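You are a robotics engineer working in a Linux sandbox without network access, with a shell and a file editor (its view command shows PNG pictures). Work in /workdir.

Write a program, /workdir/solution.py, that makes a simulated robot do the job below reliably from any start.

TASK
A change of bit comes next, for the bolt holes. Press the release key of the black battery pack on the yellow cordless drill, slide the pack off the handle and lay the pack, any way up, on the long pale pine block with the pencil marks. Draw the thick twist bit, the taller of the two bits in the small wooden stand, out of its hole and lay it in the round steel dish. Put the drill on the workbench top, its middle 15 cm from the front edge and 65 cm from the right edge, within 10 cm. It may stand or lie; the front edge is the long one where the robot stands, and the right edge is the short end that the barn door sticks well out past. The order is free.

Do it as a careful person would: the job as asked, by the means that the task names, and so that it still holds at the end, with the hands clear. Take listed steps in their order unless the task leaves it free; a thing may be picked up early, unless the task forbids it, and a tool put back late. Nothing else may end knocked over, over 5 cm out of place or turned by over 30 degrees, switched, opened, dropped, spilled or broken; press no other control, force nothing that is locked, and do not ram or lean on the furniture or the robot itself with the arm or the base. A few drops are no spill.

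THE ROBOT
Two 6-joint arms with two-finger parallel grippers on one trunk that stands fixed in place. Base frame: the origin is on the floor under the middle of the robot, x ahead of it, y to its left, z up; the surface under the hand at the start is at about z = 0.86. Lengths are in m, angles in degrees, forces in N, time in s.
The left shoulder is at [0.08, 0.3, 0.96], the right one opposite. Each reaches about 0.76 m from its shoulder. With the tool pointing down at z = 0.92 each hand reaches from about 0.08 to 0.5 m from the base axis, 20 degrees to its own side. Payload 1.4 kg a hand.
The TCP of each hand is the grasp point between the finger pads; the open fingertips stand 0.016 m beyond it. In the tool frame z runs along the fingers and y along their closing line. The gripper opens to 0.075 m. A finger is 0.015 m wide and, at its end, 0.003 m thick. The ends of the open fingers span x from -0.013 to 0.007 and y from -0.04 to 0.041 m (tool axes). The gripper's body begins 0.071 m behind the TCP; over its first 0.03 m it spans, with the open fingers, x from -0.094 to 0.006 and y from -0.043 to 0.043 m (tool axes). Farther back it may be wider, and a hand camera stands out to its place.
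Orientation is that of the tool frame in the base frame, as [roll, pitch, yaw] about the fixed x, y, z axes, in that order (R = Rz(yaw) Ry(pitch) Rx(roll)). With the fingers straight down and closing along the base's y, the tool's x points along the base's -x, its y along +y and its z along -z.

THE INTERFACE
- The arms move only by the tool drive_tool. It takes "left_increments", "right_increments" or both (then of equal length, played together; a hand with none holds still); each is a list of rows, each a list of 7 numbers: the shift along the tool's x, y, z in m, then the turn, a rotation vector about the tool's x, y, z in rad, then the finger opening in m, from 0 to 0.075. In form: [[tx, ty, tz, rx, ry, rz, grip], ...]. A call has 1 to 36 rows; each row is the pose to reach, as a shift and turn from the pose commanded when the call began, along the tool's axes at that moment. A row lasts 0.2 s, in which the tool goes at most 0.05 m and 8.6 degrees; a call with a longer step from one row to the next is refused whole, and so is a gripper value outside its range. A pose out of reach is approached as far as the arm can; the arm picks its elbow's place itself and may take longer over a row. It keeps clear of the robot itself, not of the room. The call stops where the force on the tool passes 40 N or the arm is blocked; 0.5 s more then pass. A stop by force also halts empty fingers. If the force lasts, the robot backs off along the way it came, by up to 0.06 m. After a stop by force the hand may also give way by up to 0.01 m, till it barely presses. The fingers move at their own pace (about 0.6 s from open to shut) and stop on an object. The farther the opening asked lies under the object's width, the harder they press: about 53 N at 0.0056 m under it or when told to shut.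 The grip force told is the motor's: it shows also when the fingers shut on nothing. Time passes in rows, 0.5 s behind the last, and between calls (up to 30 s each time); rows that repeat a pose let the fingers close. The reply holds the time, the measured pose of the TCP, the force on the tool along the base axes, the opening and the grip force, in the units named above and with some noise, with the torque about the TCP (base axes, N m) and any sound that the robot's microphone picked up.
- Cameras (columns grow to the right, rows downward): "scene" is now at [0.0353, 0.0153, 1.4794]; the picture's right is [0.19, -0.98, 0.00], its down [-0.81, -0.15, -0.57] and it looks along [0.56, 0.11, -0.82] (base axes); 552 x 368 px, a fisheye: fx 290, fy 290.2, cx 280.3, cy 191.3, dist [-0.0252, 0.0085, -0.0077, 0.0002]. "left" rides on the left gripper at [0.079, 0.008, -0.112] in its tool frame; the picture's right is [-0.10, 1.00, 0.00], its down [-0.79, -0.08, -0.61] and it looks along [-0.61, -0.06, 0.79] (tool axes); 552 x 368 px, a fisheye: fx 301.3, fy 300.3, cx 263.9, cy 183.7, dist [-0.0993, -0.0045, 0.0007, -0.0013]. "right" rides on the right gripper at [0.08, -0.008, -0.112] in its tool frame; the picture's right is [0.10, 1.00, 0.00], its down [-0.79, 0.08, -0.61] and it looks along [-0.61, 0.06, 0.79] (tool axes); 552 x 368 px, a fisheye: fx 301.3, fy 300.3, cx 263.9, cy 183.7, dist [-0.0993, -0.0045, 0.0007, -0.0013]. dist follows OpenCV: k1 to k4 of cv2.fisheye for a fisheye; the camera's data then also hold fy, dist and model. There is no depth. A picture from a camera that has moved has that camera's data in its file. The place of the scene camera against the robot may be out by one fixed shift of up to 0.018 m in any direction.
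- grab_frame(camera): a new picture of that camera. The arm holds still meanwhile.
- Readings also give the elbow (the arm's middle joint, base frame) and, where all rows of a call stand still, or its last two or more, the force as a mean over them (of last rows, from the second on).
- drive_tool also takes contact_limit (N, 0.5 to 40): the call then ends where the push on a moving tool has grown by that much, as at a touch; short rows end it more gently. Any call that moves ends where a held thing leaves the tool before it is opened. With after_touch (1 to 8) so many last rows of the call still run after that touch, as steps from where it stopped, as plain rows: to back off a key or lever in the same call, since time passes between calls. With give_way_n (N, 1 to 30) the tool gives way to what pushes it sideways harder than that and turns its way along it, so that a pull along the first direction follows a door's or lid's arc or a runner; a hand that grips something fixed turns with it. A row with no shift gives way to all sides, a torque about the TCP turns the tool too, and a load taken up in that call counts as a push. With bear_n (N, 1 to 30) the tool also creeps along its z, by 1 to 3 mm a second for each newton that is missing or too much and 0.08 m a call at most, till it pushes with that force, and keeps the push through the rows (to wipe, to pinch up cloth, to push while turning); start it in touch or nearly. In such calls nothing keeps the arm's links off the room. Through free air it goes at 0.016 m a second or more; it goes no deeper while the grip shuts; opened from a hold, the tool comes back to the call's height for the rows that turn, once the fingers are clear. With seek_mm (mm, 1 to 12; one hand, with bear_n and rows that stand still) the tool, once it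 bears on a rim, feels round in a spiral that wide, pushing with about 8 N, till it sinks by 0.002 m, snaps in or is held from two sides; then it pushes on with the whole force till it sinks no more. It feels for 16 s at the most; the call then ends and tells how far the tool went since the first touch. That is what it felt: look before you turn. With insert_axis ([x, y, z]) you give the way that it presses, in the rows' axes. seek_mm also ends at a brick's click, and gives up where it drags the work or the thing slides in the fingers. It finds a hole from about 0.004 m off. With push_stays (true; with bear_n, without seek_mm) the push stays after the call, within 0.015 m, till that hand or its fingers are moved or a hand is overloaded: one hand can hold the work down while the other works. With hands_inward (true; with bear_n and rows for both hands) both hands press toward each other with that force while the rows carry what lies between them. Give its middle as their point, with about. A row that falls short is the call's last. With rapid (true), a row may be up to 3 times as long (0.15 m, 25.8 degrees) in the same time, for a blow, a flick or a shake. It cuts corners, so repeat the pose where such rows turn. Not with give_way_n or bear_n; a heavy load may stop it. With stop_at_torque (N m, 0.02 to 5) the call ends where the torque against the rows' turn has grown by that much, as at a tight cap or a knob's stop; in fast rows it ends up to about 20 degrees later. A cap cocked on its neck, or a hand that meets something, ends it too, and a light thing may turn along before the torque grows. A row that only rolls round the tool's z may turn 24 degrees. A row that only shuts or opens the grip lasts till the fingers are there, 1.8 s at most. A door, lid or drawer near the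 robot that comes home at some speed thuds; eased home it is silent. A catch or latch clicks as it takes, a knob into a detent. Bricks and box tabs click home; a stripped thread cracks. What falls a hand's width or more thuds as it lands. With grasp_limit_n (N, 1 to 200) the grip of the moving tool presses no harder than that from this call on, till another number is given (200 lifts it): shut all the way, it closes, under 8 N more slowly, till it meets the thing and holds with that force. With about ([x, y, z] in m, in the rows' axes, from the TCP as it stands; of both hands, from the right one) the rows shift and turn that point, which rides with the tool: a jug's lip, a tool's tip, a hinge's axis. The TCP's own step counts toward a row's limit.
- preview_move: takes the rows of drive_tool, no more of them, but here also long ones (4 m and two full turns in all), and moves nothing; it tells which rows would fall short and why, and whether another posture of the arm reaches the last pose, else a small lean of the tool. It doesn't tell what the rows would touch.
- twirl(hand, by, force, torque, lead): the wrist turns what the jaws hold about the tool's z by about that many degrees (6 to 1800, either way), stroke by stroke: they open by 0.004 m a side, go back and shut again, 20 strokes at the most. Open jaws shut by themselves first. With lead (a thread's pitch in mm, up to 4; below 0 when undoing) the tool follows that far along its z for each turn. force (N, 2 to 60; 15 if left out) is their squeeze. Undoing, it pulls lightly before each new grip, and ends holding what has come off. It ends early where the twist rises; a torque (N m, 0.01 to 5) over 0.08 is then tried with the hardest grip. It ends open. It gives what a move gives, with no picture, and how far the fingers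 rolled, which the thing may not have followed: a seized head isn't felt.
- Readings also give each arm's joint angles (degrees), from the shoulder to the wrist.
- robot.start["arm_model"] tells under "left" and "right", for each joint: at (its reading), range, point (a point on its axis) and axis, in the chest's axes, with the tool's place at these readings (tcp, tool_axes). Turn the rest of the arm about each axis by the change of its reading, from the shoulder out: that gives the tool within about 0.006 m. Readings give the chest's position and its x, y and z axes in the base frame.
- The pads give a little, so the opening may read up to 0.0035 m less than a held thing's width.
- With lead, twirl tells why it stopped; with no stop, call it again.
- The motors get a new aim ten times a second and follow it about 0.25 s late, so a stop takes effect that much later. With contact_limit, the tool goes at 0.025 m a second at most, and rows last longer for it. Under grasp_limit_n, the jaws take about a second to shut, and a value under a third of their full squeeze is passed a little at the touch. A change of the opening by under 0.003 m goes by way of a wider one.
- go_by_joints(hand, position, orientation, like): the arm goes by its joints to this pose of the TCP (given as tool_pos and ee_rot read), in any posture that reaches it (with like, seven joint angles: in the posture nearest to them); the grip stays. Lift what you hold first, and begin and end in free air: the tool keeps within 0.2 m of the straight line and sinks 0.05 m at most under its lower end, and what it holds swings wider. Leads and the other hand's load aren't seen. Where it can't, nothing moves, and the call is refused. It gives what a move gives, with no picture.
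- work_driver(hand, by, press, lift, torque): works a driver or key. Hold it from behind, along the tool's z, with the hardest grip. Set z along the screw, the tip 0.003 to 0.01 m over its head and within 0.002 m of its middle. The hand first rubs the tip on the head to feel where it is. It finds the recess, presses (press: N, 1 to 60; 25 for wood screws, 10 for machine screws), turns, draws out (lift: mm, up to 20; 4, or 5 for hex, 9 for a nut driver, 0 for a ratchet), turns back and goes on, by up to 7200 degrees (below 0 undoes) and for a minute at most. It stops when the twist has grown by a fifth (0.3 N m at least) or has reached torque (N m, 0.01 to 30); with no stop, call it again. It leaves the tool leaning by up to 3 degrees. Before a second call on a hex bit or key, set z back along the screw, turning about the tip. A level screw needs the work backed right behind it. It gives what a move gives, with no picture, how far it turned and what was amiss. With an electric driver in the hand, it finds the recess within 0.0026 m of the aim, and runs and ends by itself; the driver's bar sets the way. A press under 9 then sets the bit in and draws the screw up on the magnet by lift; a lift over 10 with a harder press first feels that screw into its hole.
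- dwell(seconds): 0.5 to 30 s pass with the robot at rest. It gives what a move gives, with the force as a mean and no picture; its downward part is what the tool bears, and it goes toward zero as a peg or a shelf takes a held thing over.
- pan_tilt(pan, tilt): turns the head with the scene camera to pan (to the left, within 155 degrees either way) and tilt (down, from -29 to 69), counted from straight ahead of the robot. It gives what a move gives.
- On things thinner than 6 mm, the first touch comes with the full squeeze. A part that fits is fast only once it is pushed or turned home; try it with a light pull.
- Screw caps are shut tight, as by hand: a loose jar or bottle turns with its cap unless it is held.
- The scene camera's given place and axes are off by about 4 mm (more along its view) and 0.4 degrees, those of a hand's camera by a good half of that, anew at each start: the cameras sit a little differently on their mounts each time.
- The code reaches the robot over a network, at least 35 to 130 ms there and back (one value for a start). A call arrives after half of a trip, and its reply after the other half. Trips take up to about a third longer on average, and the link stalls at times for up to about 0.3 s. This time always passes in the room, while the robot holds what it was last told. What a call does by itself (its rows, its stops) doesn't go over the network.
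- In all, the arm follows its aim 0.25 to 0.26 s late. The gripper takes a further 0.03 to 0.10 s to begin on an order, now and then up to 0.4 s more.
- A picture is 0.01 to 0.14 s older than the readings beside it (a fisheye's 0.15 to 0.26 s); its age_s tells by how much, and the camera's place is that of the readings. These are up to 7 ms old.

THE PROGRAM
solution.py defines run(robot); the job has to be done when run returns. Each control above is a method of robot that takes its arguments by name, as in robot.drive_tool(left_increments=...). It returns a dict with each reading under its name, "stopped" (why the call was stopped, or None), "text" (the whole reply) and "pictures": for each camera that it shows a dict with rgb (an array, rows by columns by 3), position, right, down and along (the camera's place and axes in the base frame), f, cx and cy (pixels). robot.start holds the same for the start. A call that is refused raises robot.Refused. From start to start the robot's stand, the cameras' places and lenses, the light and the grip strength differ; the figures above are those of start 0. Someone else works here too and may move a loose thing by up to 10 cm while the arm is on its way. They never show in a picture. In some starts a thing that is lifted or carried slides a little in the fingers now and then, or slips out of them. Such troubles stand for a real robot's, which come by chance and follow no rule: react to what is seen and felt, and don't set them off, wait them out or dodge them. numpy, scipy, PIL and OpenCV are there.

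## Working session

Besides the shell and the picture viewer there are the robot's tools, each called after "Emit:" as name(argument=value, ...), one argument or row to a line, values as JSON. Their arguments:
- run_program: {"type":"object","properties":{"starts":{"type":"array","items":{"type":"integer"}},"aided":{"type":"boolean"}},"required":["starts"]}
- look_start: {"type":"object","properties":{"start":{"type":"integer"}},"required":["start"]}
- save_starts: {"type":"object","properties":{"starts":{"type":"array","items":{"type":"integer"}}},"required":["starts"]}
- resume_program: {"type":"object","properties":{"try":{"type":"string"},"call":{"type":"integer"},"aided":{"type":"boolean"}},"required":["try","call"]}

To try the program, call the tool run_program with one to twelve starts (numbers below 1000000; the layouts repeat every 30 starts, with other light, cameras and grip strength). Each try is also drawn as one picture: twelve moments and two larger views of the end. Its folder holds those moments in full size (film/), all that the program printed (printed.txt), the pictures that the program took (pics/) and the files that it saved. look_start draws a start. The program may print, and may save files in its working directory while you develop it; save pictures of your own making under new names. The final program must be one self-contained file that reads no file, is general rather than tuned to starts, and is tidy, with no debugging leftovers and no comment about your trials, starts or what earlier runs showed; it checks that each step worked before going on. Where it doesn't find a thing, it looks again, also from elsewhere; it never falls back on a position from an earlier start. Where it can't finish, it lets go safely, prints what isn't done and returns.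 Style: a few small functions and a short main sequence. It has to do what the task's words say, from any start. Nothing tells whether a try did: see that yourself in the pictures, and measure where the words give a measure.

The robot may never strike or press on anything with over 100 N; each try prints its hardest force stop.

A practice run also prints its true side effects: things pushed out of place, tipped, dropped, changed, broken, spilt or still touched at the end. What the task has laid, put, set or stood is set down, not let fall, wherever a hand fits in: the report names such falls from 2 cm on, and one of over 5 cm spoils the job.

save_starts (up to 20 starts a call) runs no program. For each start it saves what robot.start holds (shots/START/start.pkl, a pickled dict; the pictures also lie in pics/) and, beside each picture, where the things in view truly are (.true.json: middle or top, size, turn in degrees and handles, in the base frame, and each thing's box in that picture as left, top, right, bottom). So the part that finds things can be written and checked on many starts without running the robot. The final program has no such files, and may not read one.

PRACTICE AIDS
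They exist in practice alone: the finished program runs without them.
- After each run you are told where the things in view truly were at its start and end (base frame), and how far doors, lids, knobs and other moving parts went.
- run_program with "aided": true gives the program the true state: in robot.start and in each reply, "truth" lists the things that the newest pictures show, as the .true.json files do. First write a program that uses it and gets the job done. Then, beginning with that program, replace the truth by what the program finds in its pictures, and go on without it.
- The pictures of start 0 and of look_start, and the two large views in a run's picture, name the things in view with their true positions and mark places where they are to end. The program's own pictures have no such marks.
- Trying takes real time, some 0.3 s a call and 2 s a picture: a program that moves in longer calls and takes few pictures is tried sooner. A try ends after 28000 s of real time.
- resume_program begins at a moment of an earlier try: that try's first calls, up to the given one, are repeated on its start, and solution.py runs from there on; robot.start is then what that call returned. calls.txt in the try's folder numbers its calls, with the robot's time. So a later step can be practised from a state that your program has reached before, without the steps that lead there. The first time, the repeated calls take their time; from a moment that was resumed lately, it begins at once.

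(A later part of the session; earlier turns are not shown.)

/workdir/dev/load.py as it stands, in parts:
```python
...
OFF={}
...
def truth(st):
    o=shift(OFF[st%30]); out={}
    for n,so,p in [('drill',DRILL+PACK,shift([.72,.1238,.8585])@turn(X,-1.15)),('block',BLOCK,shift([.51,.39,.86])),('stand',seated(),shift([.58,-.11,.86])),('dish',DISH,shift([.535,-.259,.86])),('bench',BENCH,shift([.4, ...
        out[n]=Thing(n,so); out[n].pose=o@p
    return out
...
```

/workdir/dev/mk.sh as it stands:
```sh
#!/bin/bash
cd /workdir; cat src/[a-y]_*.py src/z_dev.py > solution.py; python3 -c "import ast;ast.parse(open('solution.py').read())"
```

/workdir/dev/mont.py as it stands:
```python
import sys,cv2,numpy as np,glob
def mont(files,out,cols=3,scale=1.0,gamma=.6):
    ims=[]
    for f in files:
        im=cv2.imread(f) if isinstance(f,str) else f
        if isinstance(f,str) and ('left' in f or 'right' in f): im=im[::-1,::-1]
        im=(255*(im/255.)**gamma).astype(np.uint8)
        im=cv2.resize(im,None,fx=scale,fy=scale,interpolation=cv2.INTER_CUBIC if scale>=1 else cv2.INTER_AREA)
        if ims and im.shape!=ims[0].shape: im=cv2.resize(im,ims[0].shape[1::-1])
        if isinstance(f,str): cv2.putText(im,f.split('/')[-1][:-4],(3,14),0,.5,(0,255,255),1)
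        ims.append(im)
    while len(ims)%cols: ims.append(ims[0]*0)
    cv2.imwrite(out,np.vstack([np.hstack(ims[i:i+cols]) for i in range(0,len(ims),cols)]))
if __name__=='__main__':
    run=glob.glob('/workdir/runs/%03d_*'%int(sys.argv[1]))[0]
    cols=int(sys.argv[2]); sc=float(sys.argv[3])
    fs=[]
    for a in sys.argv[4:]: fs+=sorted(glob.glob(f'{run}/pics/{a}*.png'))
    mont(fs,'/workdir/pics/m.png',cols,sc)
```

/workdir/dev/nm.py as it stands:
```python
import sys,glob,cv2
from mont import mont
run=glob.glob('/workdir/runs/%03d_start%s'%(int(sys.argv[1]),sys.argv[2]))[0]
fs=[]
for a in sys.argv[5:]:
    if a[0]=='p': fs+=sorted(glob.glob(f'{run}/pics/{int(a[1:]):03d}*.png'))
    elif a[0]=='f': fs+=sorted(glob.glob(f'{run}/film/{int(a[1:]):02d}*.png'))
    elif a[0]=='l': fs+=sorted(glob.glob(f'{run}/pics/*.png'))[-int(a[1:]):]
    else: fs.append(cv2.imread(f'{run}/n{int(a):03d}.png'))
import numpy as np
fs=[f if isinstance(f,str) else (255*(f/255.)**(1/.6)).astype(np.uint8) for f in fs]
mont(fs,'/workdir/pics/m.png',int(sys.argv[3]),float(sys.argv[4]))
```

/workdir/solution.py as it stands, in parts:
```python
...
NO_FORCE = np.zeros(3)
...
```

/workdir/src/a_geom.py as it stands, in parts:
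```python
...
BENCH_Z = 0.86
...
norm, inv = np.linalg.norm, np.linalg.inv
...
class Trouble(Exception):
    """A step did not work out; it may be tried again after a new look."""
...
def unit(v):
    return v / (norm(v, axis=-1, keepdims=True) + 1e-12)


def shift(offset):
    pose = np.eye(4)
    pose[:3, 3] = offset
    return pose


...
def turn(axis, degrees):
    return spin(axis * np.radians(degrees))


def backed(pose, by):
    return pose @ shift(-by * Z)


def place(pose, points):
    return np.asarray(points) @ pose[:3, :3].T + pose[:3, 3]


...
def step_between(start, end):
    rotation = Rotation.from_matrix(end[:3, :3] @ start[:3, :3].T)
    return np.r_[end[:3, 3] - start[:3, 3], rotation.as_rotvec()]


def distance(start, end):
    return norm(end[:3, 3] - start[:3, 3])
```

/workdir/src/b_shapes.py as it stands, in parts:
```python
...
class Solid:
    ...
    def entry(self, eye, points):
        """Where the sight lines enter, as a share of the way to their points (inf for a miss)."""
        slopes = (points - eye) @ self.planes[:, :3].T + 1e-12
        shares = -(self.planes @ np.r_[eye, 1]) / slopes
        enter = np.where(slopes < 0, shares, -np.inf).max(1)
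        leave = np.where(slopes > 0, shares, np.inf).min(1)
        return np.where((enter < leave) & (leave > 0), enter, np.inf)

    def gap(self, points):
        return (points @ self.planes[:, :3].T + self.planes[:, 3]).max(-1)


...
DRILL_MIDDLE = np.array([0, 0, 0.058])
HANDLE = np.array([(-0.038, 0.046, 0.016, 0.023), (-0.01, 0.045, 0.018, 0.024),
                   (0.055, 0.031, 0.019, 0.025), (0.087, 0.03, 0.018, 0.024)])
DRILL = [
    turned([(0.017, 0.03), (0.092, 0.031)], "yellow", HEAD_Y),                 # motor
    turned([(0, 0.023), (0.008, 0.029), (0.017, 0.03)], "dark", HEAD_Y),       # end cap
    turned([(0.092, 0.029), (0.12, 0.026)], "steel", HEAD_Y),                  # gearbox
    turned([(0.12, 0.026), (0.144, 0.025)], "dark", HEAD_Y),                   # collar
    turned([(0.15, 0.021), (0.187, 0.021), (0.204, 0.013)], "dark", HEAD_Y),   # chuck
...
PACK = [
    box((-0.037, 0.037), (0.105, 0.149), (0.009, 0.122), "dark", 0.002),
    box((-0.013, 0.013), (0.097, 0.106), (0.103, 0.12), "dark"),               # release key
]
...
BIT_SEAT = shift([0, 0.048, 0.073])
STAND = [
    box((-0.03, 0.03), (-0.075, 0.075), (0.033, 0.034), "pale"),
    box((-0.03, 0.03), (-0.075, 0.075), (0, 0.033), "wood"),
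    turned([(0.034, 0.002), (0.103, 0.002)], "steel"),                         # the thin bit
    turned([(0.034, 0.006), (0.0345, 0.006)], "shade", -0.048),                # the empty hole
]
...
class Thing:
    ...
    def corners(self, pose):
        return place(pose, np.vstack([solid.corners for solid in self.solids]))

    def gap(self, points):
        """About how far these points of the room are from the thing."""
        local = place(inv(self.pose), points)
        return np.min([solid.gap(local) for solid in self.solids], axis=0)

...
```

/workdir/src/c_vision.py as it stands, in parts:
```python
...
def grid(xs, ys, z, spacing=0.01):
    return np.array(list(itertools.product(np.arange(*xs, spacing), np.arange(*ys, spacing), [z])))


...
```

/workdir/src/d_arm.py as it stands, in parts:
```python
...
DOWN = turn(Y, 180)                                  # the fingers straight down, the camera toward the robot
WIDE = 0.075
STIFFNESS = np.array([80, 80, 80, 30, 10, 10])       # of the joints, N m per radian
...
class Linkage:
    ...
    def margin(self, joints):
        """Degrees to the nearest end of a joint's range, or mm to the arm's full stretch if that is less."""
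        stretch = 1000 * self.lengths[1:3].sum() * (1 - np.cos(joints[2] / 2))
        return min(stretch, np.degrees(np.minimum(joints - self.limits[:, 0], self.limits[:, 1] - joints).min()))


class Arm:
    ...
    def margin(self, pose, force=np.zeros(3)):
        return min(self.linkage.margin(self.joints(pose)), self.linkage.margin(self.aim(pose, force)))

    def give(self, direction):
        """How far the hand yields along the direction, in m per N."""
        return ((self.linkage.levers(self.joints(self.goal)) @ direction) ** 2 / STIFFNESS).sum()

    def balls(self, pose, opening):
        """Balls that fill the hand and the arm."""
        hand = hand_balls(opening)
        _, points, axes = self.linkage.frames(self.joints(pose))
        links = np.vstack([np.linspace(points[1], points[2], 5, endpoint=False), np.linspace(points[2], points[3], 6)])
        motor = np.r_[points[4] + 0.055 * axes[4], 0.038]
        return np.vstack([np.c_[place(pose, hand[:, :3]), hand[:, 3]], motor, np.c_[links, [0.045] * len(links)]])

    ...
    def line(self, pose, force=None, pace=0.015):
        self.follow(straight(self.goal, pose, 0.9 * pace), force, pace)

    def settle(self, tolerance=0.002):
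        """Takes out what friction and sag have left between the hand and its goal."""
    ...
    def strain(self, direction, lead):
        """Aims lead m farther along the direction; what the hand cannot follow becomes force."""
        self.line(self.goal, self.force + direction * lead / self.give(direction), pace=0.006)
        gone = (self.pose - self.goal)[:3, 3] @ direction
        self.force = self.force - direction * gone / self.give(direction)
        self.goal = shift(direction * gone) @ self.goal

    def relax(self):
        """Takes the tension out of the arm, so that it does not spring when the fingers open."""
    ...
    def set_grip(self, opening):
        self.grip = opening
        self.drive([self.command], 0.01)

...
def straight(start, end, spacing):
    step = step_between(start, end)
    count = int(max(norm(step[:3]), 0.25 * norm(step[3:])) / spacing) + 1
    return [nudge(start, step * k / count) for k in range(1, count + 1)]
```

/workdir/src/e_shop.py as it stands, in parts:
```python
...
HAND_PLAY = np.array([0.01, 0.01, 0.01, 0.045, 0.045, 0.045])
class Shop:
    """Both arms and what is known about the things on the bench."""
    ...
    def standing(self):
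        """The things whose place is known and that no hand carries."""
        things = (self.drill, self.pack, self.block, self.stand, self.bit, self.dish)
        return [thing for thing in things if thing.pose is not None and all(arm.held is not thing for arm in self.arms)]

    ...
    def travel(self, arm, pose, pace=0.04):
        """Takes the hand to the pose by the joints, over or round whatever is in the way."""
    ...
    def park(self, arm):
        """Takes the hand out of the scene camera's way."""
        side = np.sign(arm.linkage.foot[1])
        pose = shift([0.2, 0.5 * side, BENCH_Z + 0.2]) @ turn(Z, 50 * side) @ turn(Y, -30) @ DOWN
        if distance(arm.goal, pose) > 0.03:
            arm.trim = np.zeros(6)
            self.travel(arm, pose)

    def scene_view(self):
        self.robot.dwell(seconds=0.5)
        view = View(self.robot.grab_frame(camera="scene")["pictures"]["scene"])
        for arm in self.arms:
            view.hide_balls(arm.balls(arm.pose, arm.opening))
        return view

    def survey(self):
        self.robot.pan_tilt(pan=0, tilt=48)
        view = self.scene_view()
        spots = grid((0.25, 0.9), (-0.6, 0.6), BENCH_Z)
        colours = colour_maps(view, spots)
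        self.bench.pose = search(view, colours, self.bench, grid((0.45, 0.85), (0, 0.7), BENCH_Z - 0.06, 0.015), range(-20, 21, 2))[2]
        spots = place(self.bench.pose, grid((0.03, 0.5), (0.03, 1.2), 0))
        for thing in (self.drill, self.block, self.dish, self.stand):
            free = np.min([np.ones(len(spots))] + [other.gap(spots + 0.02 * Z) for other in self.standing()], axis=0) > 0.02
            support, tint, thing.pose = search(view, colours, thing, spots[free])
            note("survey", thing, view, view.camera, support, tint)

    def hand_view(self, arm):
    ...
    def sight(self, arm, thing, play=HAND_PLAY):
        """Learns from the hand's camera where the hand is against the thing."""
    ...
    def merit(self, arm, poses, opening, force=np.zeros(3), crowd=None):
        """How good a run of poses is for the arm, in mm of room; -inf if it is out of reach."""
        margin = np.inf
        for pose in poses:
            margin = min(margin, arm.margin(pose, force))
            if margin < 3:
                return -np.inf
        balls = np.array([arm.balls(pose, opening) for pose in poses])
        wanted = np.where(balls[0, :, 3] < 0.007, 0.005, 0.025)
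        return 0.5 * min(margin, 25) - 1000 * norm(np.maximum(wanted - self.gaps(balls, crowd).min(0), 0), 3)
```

View /workdir/pics/m.png

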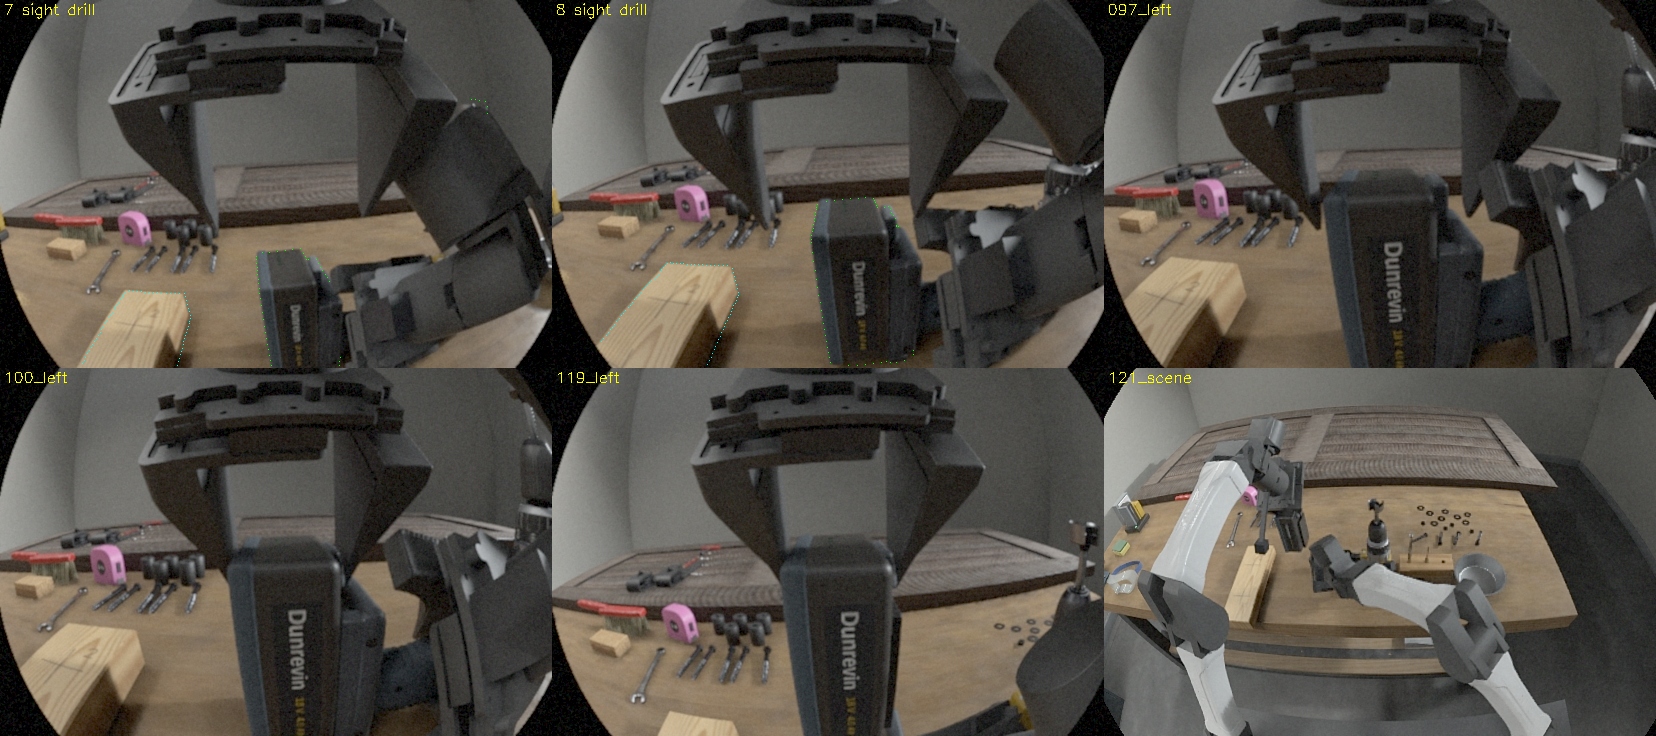

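```bash
cd /workdir
cd dev; cat > k2.py <<'E'
from load import *
np.set_printoptions(precision=0,suppress=True,linewidth=200)
d=pickle.load(open('../shots/0/start.pkl','rb'))
class R: start=d
s=Shop(R)
def hg(lean,swing,y): return shift([0, y, np.interp(y, HANDLE[:, 0], HANDLE[:, 1])]) @ turn(Y, -lean) @ turn(X, swing) @ DOWN @ turn(Z, -90)@shift(-.004*Z)
def kg(lean): return shift([0, 0.125, 0.111]) @ turn(Y, -lean) @ DOWN @ shift([0.002, 0, -0.008])
def pair(A,B): return (norm(A[:,None,:3]-B[None,:,:3],axis=2)-A[:,None,3]-B[None,:,3]).min()
for st in (0,1,8):
  T=truth(st)
  for yaw in (-15,0,15):
    s.drill.pose=P=shift(OFF[st]+[.55,.10,.859])@turn(Z,yaw)@turn(X,-1)
    print('stand',st,'yaw',yaw,'left key margin',[round(min(s.left.margin(P@kg(l),15*Z),s.left.margin(shift(.1*Z)@P@kg(l),7*Z))) for l in (20,30,40,50)])
    for lean in (50,60):
      o=''
      for swing in (5,15,25):
        g=P@hg(lean,swing,.02); B=s.right.balls(g,.066); big=B[B[:,3]>.01]
        gd=(s.drill.gap(big[:,:3])-big[:,3]).min()
        hh=[min(pair(s.left.balls(shift(u*Z)@P@kg(l),.05),s.right.balls(backed(g,b),.066)) for u,b in ((0,0),(0,.04),(0,.08),(.04,0),(.08,0))) for l in (30,40,50)]
        o+=f' | sw{swing} mR{s.right.margin(g,-9*Z):.0f} mL{s.left.margin(g,7*Z):.0f}/{s.left.margin(backed(g,.06)):.0f} drill{gd*1000:.0f} hands{np.array(hh)*1000}'
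      print('  lean',lean,o)
E
python3 k2.py
```

```text
stand 0 yaw -15 left key margin [-41, -22, 12, 45]
  lean 50  | sw5 mR-32 mL24/25 drill-6 hands[ 1. -3. -7.] | sw15 mR-13 mL21/20 drill10 hands[ 5. -2. -9.] | sw25 mR25 mL17/14 drill14 hands[15.  9.  1.]
  lean 60  | sw5 mR-22 mL24/25 drill-1 hands[15. 10.  6.] | sw15 mR10 mL22/21 drill12 hands[18. 14.  7.] | sw25 mR40 mL19/16 drill10 hands[31. 23. 13.]
stand 0 yaw 0 left key margin [-28, -10, 31, 51]
  lean 50  | sw5 mR-9 mL11/9 drill-6 hands[-2. -3. -7.] | sw15 mR29 mL5/2 drill10 hands[ 5. -2. -9.] | sw25 mR46 mL-2/-8 drill14 hands[15.  9.  1.]
  lean 60  | sw5 mR22 mL13/12 drill-1 hands[-6. -3. -4.] | sw15 mR45 mL8/5 drill12 hands[22. 14.  7.] | sw25 mR51 mL1/-6 drill10 hands[31. 23. 13.]
stand 0 yaw 15 left key margin [-18, 10, 30, 48]
  lean 50  | sw5 mR36 mL-7/-11 drill-6 hands[ 1. -3. -7.] | sw15 mR47 mL-15/-22 drill10 hands[ 5. -2. -9.] | sw25 mR46 mL-27/-36 drill14 hands[15.  9.  1.]
  lean 60  | sw5 mR46 mL-3/-7 drill-1 hands[4. 9. 6.] | sw15 mR44 mL-12/-21 drill12 hands[22. 14.  7.] | sw25 mR42 mL-27/-40 drill10 hands[31. 23. 13.]
stand 1 yaw -15 left key margin [-26, 2, 33, 52]
  lean 50  | sw5 mR17 mL18/18 drill-6 hands[-18. -13. -14.] | sw15 mR46 mL14/11 drill10 hands[ 5. -2. -9.] | sw25 mR61 mL8/3 drill14 hands[15.  9.  1.]
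  lean 60  | sw5 mR36 mL19/19 drill-1 hands[-16. -19. -17.] | sw15 mR44 mL16/13 drill12 hands[17. 14.  7.] | sw25 mR54 mL11/6 drill10 hands[31. 23. 13.]
stand 1 yaw 0 left key margin [-15, 14, 34, 51]
  lean 50  | sw5 mR50 mL2/-0 drill-6 hands[-3. -3. -7.] | sw15 mR60 mL-5/-10 drill10 hands[ 5. -2. -9.] | sw25 mR57 mL-14/-23 drill14 hands[15.  9.  1.]
  lean 60  | sw5 mR47 mL6/3 drill-1 hands[-7. -4. -4.] | sw15 mR55 mL-1/-8 drill12 hands[22. 14.  7.] | sw25 mR51 mL-12/-23 drill10 hands[31. 23. 13.]
stand 1 yaw 15 left key margin [-7, 13, 29, 44]
  lean 50  | sw5 mR51 mL-17/-23 drill-6 hands[ 1. -3. -7.] | sw15 mR48 mL-28/-37 drill10 hands[ 5. -2. -9.] | sw25 mR46 mL-43/-52 drill14 hands[15.  9.  1.]
  lean 60  | sw5 mR47 mL-13/-21 drill-1 hands[4. 8. 6.] | sw15 mR44 mL-27/-39 drill12 hands[22. 14.  7.] | sw25 mR42 mL-46/-60 drill10 hands[31. 23. 13.]
stand 8 yaw -15 left key margin [-23, 7, 32, 51]
  lean 50  | sw5 mR46 mL6/3 drill-6 hands[-15. -10. -12.] | sw15 mR54 mL-1/-5 drill10 hands[ 5. -2. -9.] | sw25 mR55 mL-9/-17 drill14 hands[15.  9.  1.]
  lean 60  | sw5 mR38 mL9/6 drill-1 hands[-15. -16. -15.] | sw15 mR46 mL3/-2 drill12 hands[19. 14.  7.] | sw25 mR49 mL-6/-16 drill10 hands[31. 23. 13.]
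stand 8 yaw 0 left key margin [-15, 11, 29, 45]
  lean 50  | sw5 mR56 mL-13/-18 drill-6 hands[-1. -3. -7.] | sw15 mR54 mL-23/-31 drill10 hands[ 5. -2. -9.] | sw25 mR47 mL-37/-46 drill14 hands[15.  9.  1.]
  lean 60  | sw5 mR49 mL-9/-15 drill-1 hands[-5. -2. -2.] | sw15 mR46 mL-21/-31 drill12 hands[22. 14.  7.] | sw25 mR40 mL-38/-52 drill10 hands[31. 23. 13.]
stand 8 yaw 15 left key margin [-13, 5, 18, 30]
  lean 50  | sw5 mR48 mL-37/-44 drill-6 hands[ 1. -3. -7.] | sw15 mR45 mL-50/-58 drill10 hands[ 5. -2. -9.] | sw25 mR42 mL-61/-52 drill14 hands[15.  9.  1.]
  lean 60  | sw5 mR43 mL-35/-47 drill-1 hands[ 6. 10.  6.] | sw15 mR38 mL-54/-58 drill12 hands[22. 14.  7.] | sw25 mR34 mL-52/-41 drill10 hands[31. 23. 13.]
```

```bash
cd /workdir; python3 - <<'E'
p='src/e_shop.py'; s=open(p).read()
s=s.replace("wanted = np.where(balls[0, :, 3] < 0.007, 0.005, 0.025)","wanted = np.where(balls[0, :, 3] < 0.01, 0.005, 0.025)")
s=s.replace('''        self.robot.pan_tilt(pan=0, tilt=48)
''','''        self.robot.pan_tilt(pan=0, tilt=48)
        for thing in (self.drill, self.block, self.dish, self.stand):
            thing.pose = None
''')
open(p,'w').write(s)
E
cat > src/f_task.py <<'E'
# ---------------------------------------------------------------- taking and laying down

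STANDOFF = 0.11


def best(options, what):
    """The option with the highest merit (its first entry), without the merit."""
    merit, *option = max(options, key=lambda entry: entry[0], default=[-np.inf])
    print("best", what, round(merit, 1))  # dev
    if merit < -60:
        raise Trouble(f"there is no safe way to {what}")
    return option


def grasp_options(shop, arms, thing, grasps, opening, force=NO_FORCE, crowd=None):
    """(merit, arm, grasp) for each grasp (a tool pose in the thing's frame) that is in reach, the best first."""
    options = [(shop.merit(arm, [backed(thing.pose @ grasp, by) for by in (0, 0.04, STANDOFF)], opening, force, crowd), arm, grasp)
               for arm in arms for grasp in grasps]
    return sorted((option for option in options if np.isfinite(option[0])), key=lambda option: -option[0])


def take(shop, arm, thing, grasp, opening, widths):
    """Closes in on the grasp, looking twice on the way, and grips; the grip must come out within widths."""
    print("take", thing.name, arm.side, grasp.round(2)[:3].tolist())  # dev
    arm.grip = opening
    shop.travel(arm, backed(thing.pose @ grasp, STANDOFF))
    shop.sight(arm, thing)
    arm.line(backed(thing.pose @ grasp, 0.05))
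    arm.settle(0.003)
    shop.sight(arm, thing, 0.4 * HAND_PLAY)
    arm.line(backed(thing.pose @ grasp, 0.045))
    arm.line(thing.pose @ grasp, pace=0.008)
    arm.settle(0.003)
    shop.hand_view(arm)  # dev
    arm.set_grip(0)
    if not widths[0] < arm.opening < widths[1]:
        raise Trouble(f"the {arm.side} hand missed its grip on the {thing.name}")


def release(arm, opening, retreat):
    arm.relax()
    if arm.held is not None:
        arm.held.pose, arm.held = arm.pose @ arm.hold, None
    arm.set_grip(opening)
    arm.line(shift(retreat) @ arm.goal, pace=0.01)


# ---------------------------------------------------------------- the bit

BIT_OPENING = 0.034


def draw_bit(shop):
    stand = shop.stand
    grasps = [BIT_SEAT @ shift(0.017 * Z) @ turn(Z, yaw) @ turn(Y, -65) @ DOWN for yaw in range(0, 360, 10)]
    arm, grasp = best(grasp_options(shop, [shop.right], stand, grasps, BIT_OPENING), "take the bit")
    take(shop, arm, stand, grasp, BIT_OPENING, (0.004, 0.012))
    arm.relax()
    stand.solids, arm.held, arm.hold = STAND, shop.bit, inv(arm.pose) @ stand.pose @ BIT_SEAT
    shop.hand_view(arm)  # dev
    arm.line(shift(0.05 * Z) @ arm.goal, pace=0.004)
    shop.hand_view(arm)  # dev
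    shop.scene_view()  # dev
    return arm


def lay_bit(shop, arm):
    dish = shop.dish
    ends = [shift(0.028 * Z) @ turn(Z, yaw) @ turn(X, 90) @ turn(Z, roll) @ inv(arm.hold)
            for yaw in range(0, 360, 15) for roll in range(0, 360, 10)]
    end, = best([(shop.merit(arm, [shift(up * Z) @ dish.pose @ end for up in (0, 0.08)], BIT_OPENING) - 20 * end[2, 2], end) for end in ends], "lay the bit in the dish")
    print((dish.pose @ end).round(2)[:3].tolist())  # dev
    shop.travel(arm, backed(shift(0.02 * Z) @ dish.pose @ end, 0.08))
    shop.sight(arm, dish)
    shop.scene_view()  # dev
    arm.line(shift(0.04 * Z) @ dish.pose @ end)
    arm.settle(0.003)
    shop.sight(arm, dish, 0.4 * HAND_PLAY)
    arm.line(dish.pose @ end, pace=0.006)
    arm.settle(0.003)
    shop.hand_view(arm)  # dev
    release(arm, BIT_OPENING, -0.07 * arm.goal[:3, 2])
    shop.hand_view(arm)  # dev


# ---------------------------------------------------------------- the drill

HANDLE_OPENING = 0.068
HANDLE_WIDTHS = (0.03, 0.058)


def handle_grasp(lean, swing):
    """A tool pose in the drill's frame, across the handle and clear of the trigger, with the camera toward the head."""
    return backed(shift([0, 0.022, 0.04]) @ turn(Y, lean) @ turn(X, swing) @ DOWN @ turn(Z, -90), 0.004)


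def key_grasp(lean, flip=0):
    """A tool pose in the pack's frame that pinches its free end, with one finger on the release key."""
    return backed(shift([0, 0.125, 0.11]) @ turn(Y, lean) @ DOWN @ turn(Z, flip), 0.008)


HANDLE_GRASPS = [handle_grasp(lean, swing) for lean in range(-180, 180, 5) for swing in (15, 20, 25)]
KEY_GRASPS = [key_grasp(lean, flip) for lean in range(-110, 111, 5) for flip in (0, 180)]


def drill_goal(shop):
    return place(shop.bench.pose, [0.15, 0.65, 0])


def drill_places(shop):
    """(merit, pose) of places for the drill near its goal, where both hands can work on it."""
    drill, places = shop.drill, []
    centred = shift(-place(drill.pose, DRILL_MIDDLE) * [1, 1, 0] - BENCH_Z * Z) @ drill.pose
    for offset, yaw in itertools.product(grid((-0.04, 0.05), (-0.04, 0.05), 0, 0.02), range(-30, 31, 6)):
        pose = shift(drill_goal(shop) + offset) @ turn(Z, yaw) @ centred
        swept = np.vstack([drill.corners(on_way)[::5] for on_way in straight(drill.pose, pose, 0.05)])
        room = min(thing.gap(swept).min() for thing in shop.standing() if thing is not drill)
        reach = min(shop.right.margin(pose @ handle_grasp(-60, 20)), shop.left.margin(pose @ shift(0.1 * Z) @ key_grasp(-40)))
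        places.append((0.5 * np.clip(reach, -20, 35) - 1000 * max(0.04 - room, 0) - 200 * norm(offset), pose))
    return places


def move_drill(shop):
    """Slides the drill to its goal, with the hand bearing as much of its weight as the outstretched arm can."""
    drill, relief, places = shop.drill, 7 * Z, drill_places(shop)
    grasps = [option for arm in shop.arms for option in grasp_options(shop, [arm], drill, HANDLE_GRASPS, HANDLE_OPENING, relief)[:3]]
    arm, grasp, pose = best([(merit + worth + min(arm.margin(backed(pose @ grasp, 0.06)) - 12, 0), arm, grasp, pose)
                             for merit, arm, grasp in grasps for worth, pose in places], "move the drill")
    print('place', (place(pose, DRILL_MIDDLE) - drill_goal(shop)).round(3), pose[:2, 0].round(2))  # dev
    take(shop, arm, drill, grasp, HANDLE_OPENING, HANDLE_WIDTHS)
    arm.held, arm.hold = drill, inv(arm.pose) @ drill.pose
    arm.relax()
    arm.line(arm.goal, relief)
    arm.line(pose @ inv(arm.hold), pace=0.008)
    release(arm, HANDLE_OPENING, -0.07 * arm.goal[:3, 2])


# ---------------------------------------------------------------- the pack

SLIDE = 0.1
PACK_WEIGHT = 6.5 * Z


def pull_pack(shop):
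    drill, puller, holder = shop.drill, shop.left, shop.right
    rail, options = drill.pose[:3, 2], []
    for merit, _, key in grasp_options(shop, [puller], drill, KEY_GRASPS, WIDE, 15 * rail):
        if puller.margin(shift(SLIDE * rail) @ drill.pose @ key, PACK_WEIGHT) > 15:
            crowd = puller.balls(drill.pose @ key, 0.05)
            options += [(merit + worth, key, handle) for worth, _, handle in
                        grasp_options(shop, [holder], drill, HANDLE_GRASPS, HANDLE_OPENING, -10 * rail, crowd)]
    key, handle = best(options, "take off the pack")
    take(shop, puller, drill, key, WIDE, (0.044, 0.052))
    puller.relax()
    take(shop, holder, drill, handle, HANDLE_OPENING, HANDLE_WIDTHS)
    holder.relax()
    holder.line(holder.goal, -rail * min(12, 0.07 / holder.give(rail)))
    puller.relax()
    start = puller.goal
    puller.held, puller.hold = shop.pack, inv(puller.pose) @ drill.pose
    while distance(start, puller.goal) < 0.015:
        puller.strain(rail, 0.012)
    drill.solids = DRILL
    puller.line(shift(SLIDE * rail) @ start, PACK_WEIGHT, pace=0.008)
    shop.hand_view(puller)  # dev
    return puller


def lay_pack(shop, arm):
    block, pack = shop.block, shop.pack
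    ends = []
    for rest, yaw in itertools.product(pack.rests, range(0, 360, 15)):
        turned_pack = turn(Z, yaw) @ rest
        offset = np.r_[-place(turned_pack, PACK[0].middle)[:2], 0.038 - pack.corners(turned_pack)[:, 2].min()]
        ends.append(shift(offset) @ turned_pack @ inv(arm.hold))
    end, = best([(shop.merit(arm, [shift(up * Z) @ block.pose @ end for up in (0, 0.04)], WIDE, PACK_WEIGHT)
                  - 20 * norm(step_between(arm.goal, block.pose @ end)[3:]), end) for end in ends], "lay the pack on the block")
    aside = 0.08 * unit((arm.goal - block.pose @ end)[:3, 3] * [1, 1, 0])
    arm.line(shift(aside + 0.04 * Z) @ block.pose @ end)
    shop.sight(arm, block)
    shop.scene_view()  # dev
    arm.line(shift(0.02 * Z) @ block.pose @ end)
    arm.settle(0.005)
    shop.hand_view(arm)  # dev
    shop.hand_view(shop.right)  # dev
    shop.scene_view()  # dev
    arm.line(block.pose @ end, NO_FORCE, pace=0.005)
    release(arm, WIDE, -0.07 * arm.goal[:3, 2])
    shop.hand_view(arm)  # dev


def run(robot):
    shop = Shop(robot)
    for arm in shop.arms:
        arm.line(shift(0.07 * Z) @ arm.goal, pace=0.03)
        shop.park(arm)
    shop.survey()
    lay_bit(shop, draw_bit(shop))
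    shop.park(shop.right)
    shop.survey()
    move_drill(shop)
    for arm in shop.arms:
        shop.park(arm)
    shop.survey()
    lay_pack(shop, pull_pack(shop))
    release(shop.right, HANDLE_OPENING, -0.07 * shop.right.goal[:3, 2])
    for arm in shop.arms:
        shop.park(arm)
    shop.survey()
E
sed -i 's/^WIDE = 0.075/WIDE = 0.075\nNO_FORCE = np.zeros(3)/' src/d_arm.py; dev/mk.sh
```

```text
(no output)
```

Emit:
run_program(
  starts=[0],
  aided=true,
)

```text
start 0: the program ran to its end; ended at 105 s after 55 calls; force stops 0; side effects: none; picture: runs/013_start0/film.png
truly, at the start (base frame, m): cordless drill middle [0.72, 0.125, 0.918], turned -180.0 degrees; black battery pack middle [0.72, 0.249, 0.924], turned -180.0 degrees; pine test block middle [0.51, 0.39, 0.879], turned -90.0 degrees; 3/8 inch twist bit middle [0.58, -0.062, 0.933], turned 180.0 degrees; steel parts dish middle [0.535, -0.259, 0.88], turned 180.0 degrees; workbench top top [0.695, 0.39, 0.86], turned -180.0 degrees; bit stand middle [0.58, -0.11, 0.877], turned -90.0 degrees; 1/8 inch pilot bit middle [0.58, -0.11, 0.915], turned 180.0 degrees; hex bolt middle [0.682, -0.288, 0.888], turned -163.0 degrees; hex bolt middle [0.702, -0.223, 0.866], turned -109.0 degrees; hex bolt middle [0.703, -0.171, 0.866], turned 83.0 degrees; hex bolt middle [0.702, -0.104, 0.866], turned -143.0 degrees; hex nut middle [0.751, -0.194, 0.864], turned -134.0 degrees; flat washer middle [0.778, -0.161, 0.861], turned -125.0 degrees; hex nut middle [0.774, -0.122, 0.864], turned -111.0 degrees; flat washer middle [0.804, -0.189, 0.861], turned -136.0 degrees
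truly, at the end (base frame, m): cordless drill middle [0.72, 0.125, 0.918], turned -180.0 degrees; black battery pack middle [0.72, 0.249, 0.924], turned -180.0 degrees; pine test block middle [0.51, 0.39, 0.879], turned -90.0 degrees; 3/8 inch twist bit middle [0.537, -0.265, 0.891], turned 1.0 degrees; steel parts dish middle [0.537, -0.262, 0.88], turned 172.0 degrees; workbench top top [0.695, 0.39, 0.86], turned -180.0 degrees; drill trigger middle [0.72, 0.112, 0.935], slid to -0.0 (shut 0.0, open 0.009); drill direction switch middle [0.715, 0.089, 0.923], slid to 0.005 (shut -0.005, open 0.005); drill clutch collar middle [0.72, 0.053, 0.992], turned to 0.0 degrees (shut 0.0, open 240.0); drill chuck middle [0.72, 0.054, 1.03], turned to 0.0 degrees (shut 0.0, open 360.0); chuck sleeve middle [0.72, 0.054, 1.031], turned to 0.0 degrees (shut 0.0, open 180.0); drill gear slider middle [0.72, 0.017, 0.916], slid to -0.0 (shut 0.0, open 0.012); black battery pack release key middle [0.72, 0.227, 0.97], turned to -0.0 degrees (shut 0.0, open 9.0); 35 mm Forstner bit middle [0.72, 0.055, 1.074], turned -180.0 degrees; bit stand middle [0.578, -0.111, 0.877], turned -89.0 degrees; hex bolt middle [0.702, -0.104, 0.866], turned -143.0 degrees
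truly, parts that move: black battery pack release key turns from 0 (shut) to 9 (open) degrees: -0 at the start, -0 to -0 on the way, -0 at the end; drill clutch collar turns from 0 (shut) to 240 (open) degrees: 0 at the start, 0 to 0 on the way, 0 at the end; drill chuck turns from 0 (shut) to 360 (open) degrees: 0 at the start, 0 to 0 on the way, 0 at the end; chuck sleeve turns from 0 (shut) to 180 (open) degrees: 0 at the start, 0 to 0 on the way, 0 at the end; drill gear slider slides from 0 (shut) to 12 (open) mm: -0 at the start, -0 to -0 on the way, -0 at the end; drill direction switch slides from -5 (shut) to 5 (open) mm: 5 at the start, 5 to 5 on the way, 5 at the end; drill trigger slides from 0 (shut) to 9 (open) mm: -0 at the start, -0 to -0 on the way, -0 at the end
st):
  File "solution.py", line 1016, in run
    try: _run(_Spy(robot))
         ~~~~^^^^^^^^^^^^^
  File "solution.py", line 956, in run
    move_drill(shop)
    ~~~~~~~~~~^^^^^^
  File "solution.py", line 885, in move_drill
    take(shop, arm, drill, grasp, HANDLE_OPENING, HANDLE_WIDTHS)
    ~~~~^^^^^^^^^^^^^^^^^^^^^^^^^^^^^^^^^^^^^^^^^^^^^^^^^^^^^^^^
  File "solution.py", line 782, in take
    shop.sight(arm, thing)
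    ~~~~~~~~~~^^^^^^^^^^^^
  File "solution.py", line 740, in sight
    raise Trouble(f"the {thing.name} is not where it was")
<run_path>.Trouble: the drill is not where it was
```

```bash
cd /workdir; cat runs/013*/trace.txt | sed -n '9,$p' | grep -v 'survey [pb]\|survey dish' | grep -v '^  ' | cut -c1-170
```

```text
best take the bit 12.0
take bit stand right [[-0.42, 0.0, 0.91, 0.0], [0.0, 1.0, 0.0, 0.05], [-0.91, 0.0, -0.42, 0.09]]
#8 t30 r [0.478 -0.068 1. ] e[1 0 3][0 0 0] f[0 0 0] F[-2 -1 0] o33.8
[5] sight bit stand [ 0.58  -0.117  0.86 ] [ 0.  0. -1.] 0.27 [-6 -4 11][ 3.1 -0.7 -0.8]
#11 t33 r [0.532 -0.07 0.97 ] e[-3 -2 -1][0 0 0] f[0 0 0] F[-3 -2 0] o33.8
#12 t34 r [0.535 -0.068 0.973] e[0 1 2][0 0 0] f[0 0 0] F[-5 -2 0] o33.8
[6] sight bit stand [ 0.584 -0.118  0.86 ] [0. 0. 0.] 0.43 [0 2 5][-2.8 -2.5  1. ]
#15 t38 r [0.545 -0.069 0.973] e[2 2 4][0 -1 0] f[0 0 0] F[-2 0 -1] o33.8
#16 t40 r [0.582 -0.07 0.952] e[-1 1 2][0 0 0] f[0 0 0] F[-5 -2 0] o33.8
#19 t42 r [0.584 -0.069 0.953] e[0 1 3][0 0 0] f[0 0 0] F[-5 -2 1] o8.6 B[580 -63 933 -180 0]
#20 t43 r [0.583 -0.069 0.954] e[0 0 0][0 0 0] f[0 0 0] F[-2 0 -1] o8.6
#23 t48 r [0.582 -0.069 0.988] e[-2 0 -16][-1 2 0] f[0 0 0] F[0 -1 -3] o8.6 B[578 -63 966 -180 2] st[578 -111 877 -89 0]
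best lay the bit in the dish -18.8
[[-0.13, 0.94, 0.31, 0.53], [0.91, -0.01, 0.42, -0.28], [0.39, 0.34, -0.85, 0.89]]
#28 t58 r [0.509 -0.317 0.98 ] e[1 -1 3][-1 -1 0] f[0 0 0] F[-1 0 1] o8.6 B[509 -298 964 171 86]
[7] sight dish [ 0.534 -0.263  0.86 ] [  0.   0. -60.] 0.57 [ -4  -4 -12][-2.2 -0.6 -2.2]
#33 t64 r [0.532 -0.285 0.927] e[-3 -2 -1][-1 1 0] f[0 0 0] F[-6 2 -1] o8.6 B[536 -263 925 180 89]
#34 t65 r [0.535 -0.285 0.929] e[0 -1 0][0 0 0] f[0 0 0] F[-6 1 -1] o8.6 B[539 -263 926 -179 89]
[8] sight dish [ 0.534 -0.264  0.86 ] [  0.   0. -60.] 0.61 [ 2 -1  1][-1.1  0.3 -0.1]
#37 t69 r [0.54 -0.284 0.903] e[5 0 14][0 -2 0] f[0 0 0] F[4 -3 6] o8.6 B[542 -261 901 -175 91] dish[535 -260 883 -179 3]
#38 t70 r [0.541 -0.285 0.903] e[5 -1 15][1 -2 0] f[0 0 0] F[4 -3 8] o8.6 B[543 -261 901 -173 92]
#39 t71 r [0.54 -0.285 0.902] e[5 -1 14][1 -2 0] f[0 0 0] F[0 -2 9] o8.6
#40 t72 r [0.54 -0.285 0.902] e[5 -1 13][1 -2 0] f[0 0 0] F[0 -4 13] o8.6
#43 t75 r [0.541 -0.285 0.904] e[1 0 2][0 0 0] f[0 0 0] F[-2 1 0] o8.6
#44 t76 r [0.541 -0.284 0.905] e[0 0 1][0 0 0] f[0 0 0] F[1 1 0] o8.6 B[543 -259 903 -172 93] dish[535 -259 881 -179 1]
#45 t77 r [0.545 -0.284 0.91 ] e[4 0 6][0 -2 0] f[0 0 0] F[1 0 2] o33.5 B[540 -263 894 -176 91] dish[536 -261 882 175 2]
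#46 t80 r [0.518 -0.314 0.955] e[-1 0 -9][0 1 0] f[0 0 0] F[-1 1 -2] o33.5 B[537 -265 891 1 88] dish[537 -262 880 172 0]
#49 t85 r [0.201 -0.502 1.062] e[1 -2 2][0 0 0] f[0 0 0] F[2 -1 1] o33.5
[9] survey drill [0.689 0.124 0.897] [-4. 90.  4.] 0.36 0.73
best move the drill -21.4
place [0.    0.04  0.037] [ 0. -0.]
take drill left [[0.17, 0.77, 0.62, -0.0], [-0.97, 0.0, 0.26, 0.02], [0.2, -0.64, 0.74, 0.04]]
#53 t104 l [0.643 0.113 0.97 ] e[-3 1 2][0 0 0] f[0 0 0] F[-6 4 0] o68.0
[13] sight drill [0.689 0.126 0.897] [-4. 90.  4.] 0.22 [ -1 -13 -12][1.9 1.4 0.1]
Traceback (most recent call last):
<run_path>.Trouble: the drill is not where it was
```

```bash
cd /workdir/dev; ls ../runs/013_start0/pics | tr '\n' ' '; python3 nm.py 13 0 3 1 5 6 p24 p30 7 8 p52 p60 9
```

```text
000_left.json 000_left.png 000_right.json 000_right.png 000_scene.json 000_scene.png 009_scene.json 009_scene.png 013_right.json 013_right.png 018_right.json 018_right.png 023_right.json 023_right.png 027_right.json 027_right.png 031_right.json 031_right.png 033_scene.json 033_scene.png 037_right.json 037_right.png 039_scene.json 039_scene.png 043_right.json 043_right.png 050_right.json 050_right.png 058_right.json 058_right.png 063_scene.json 063_scene.png 067_left.json 067_left.png 
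```

```bash
cd /workdir/dev; python3 nm.py 13 0 3 1 5 6 p31 7 p39 8 p50 p58 9
```

```text
(no output)
```

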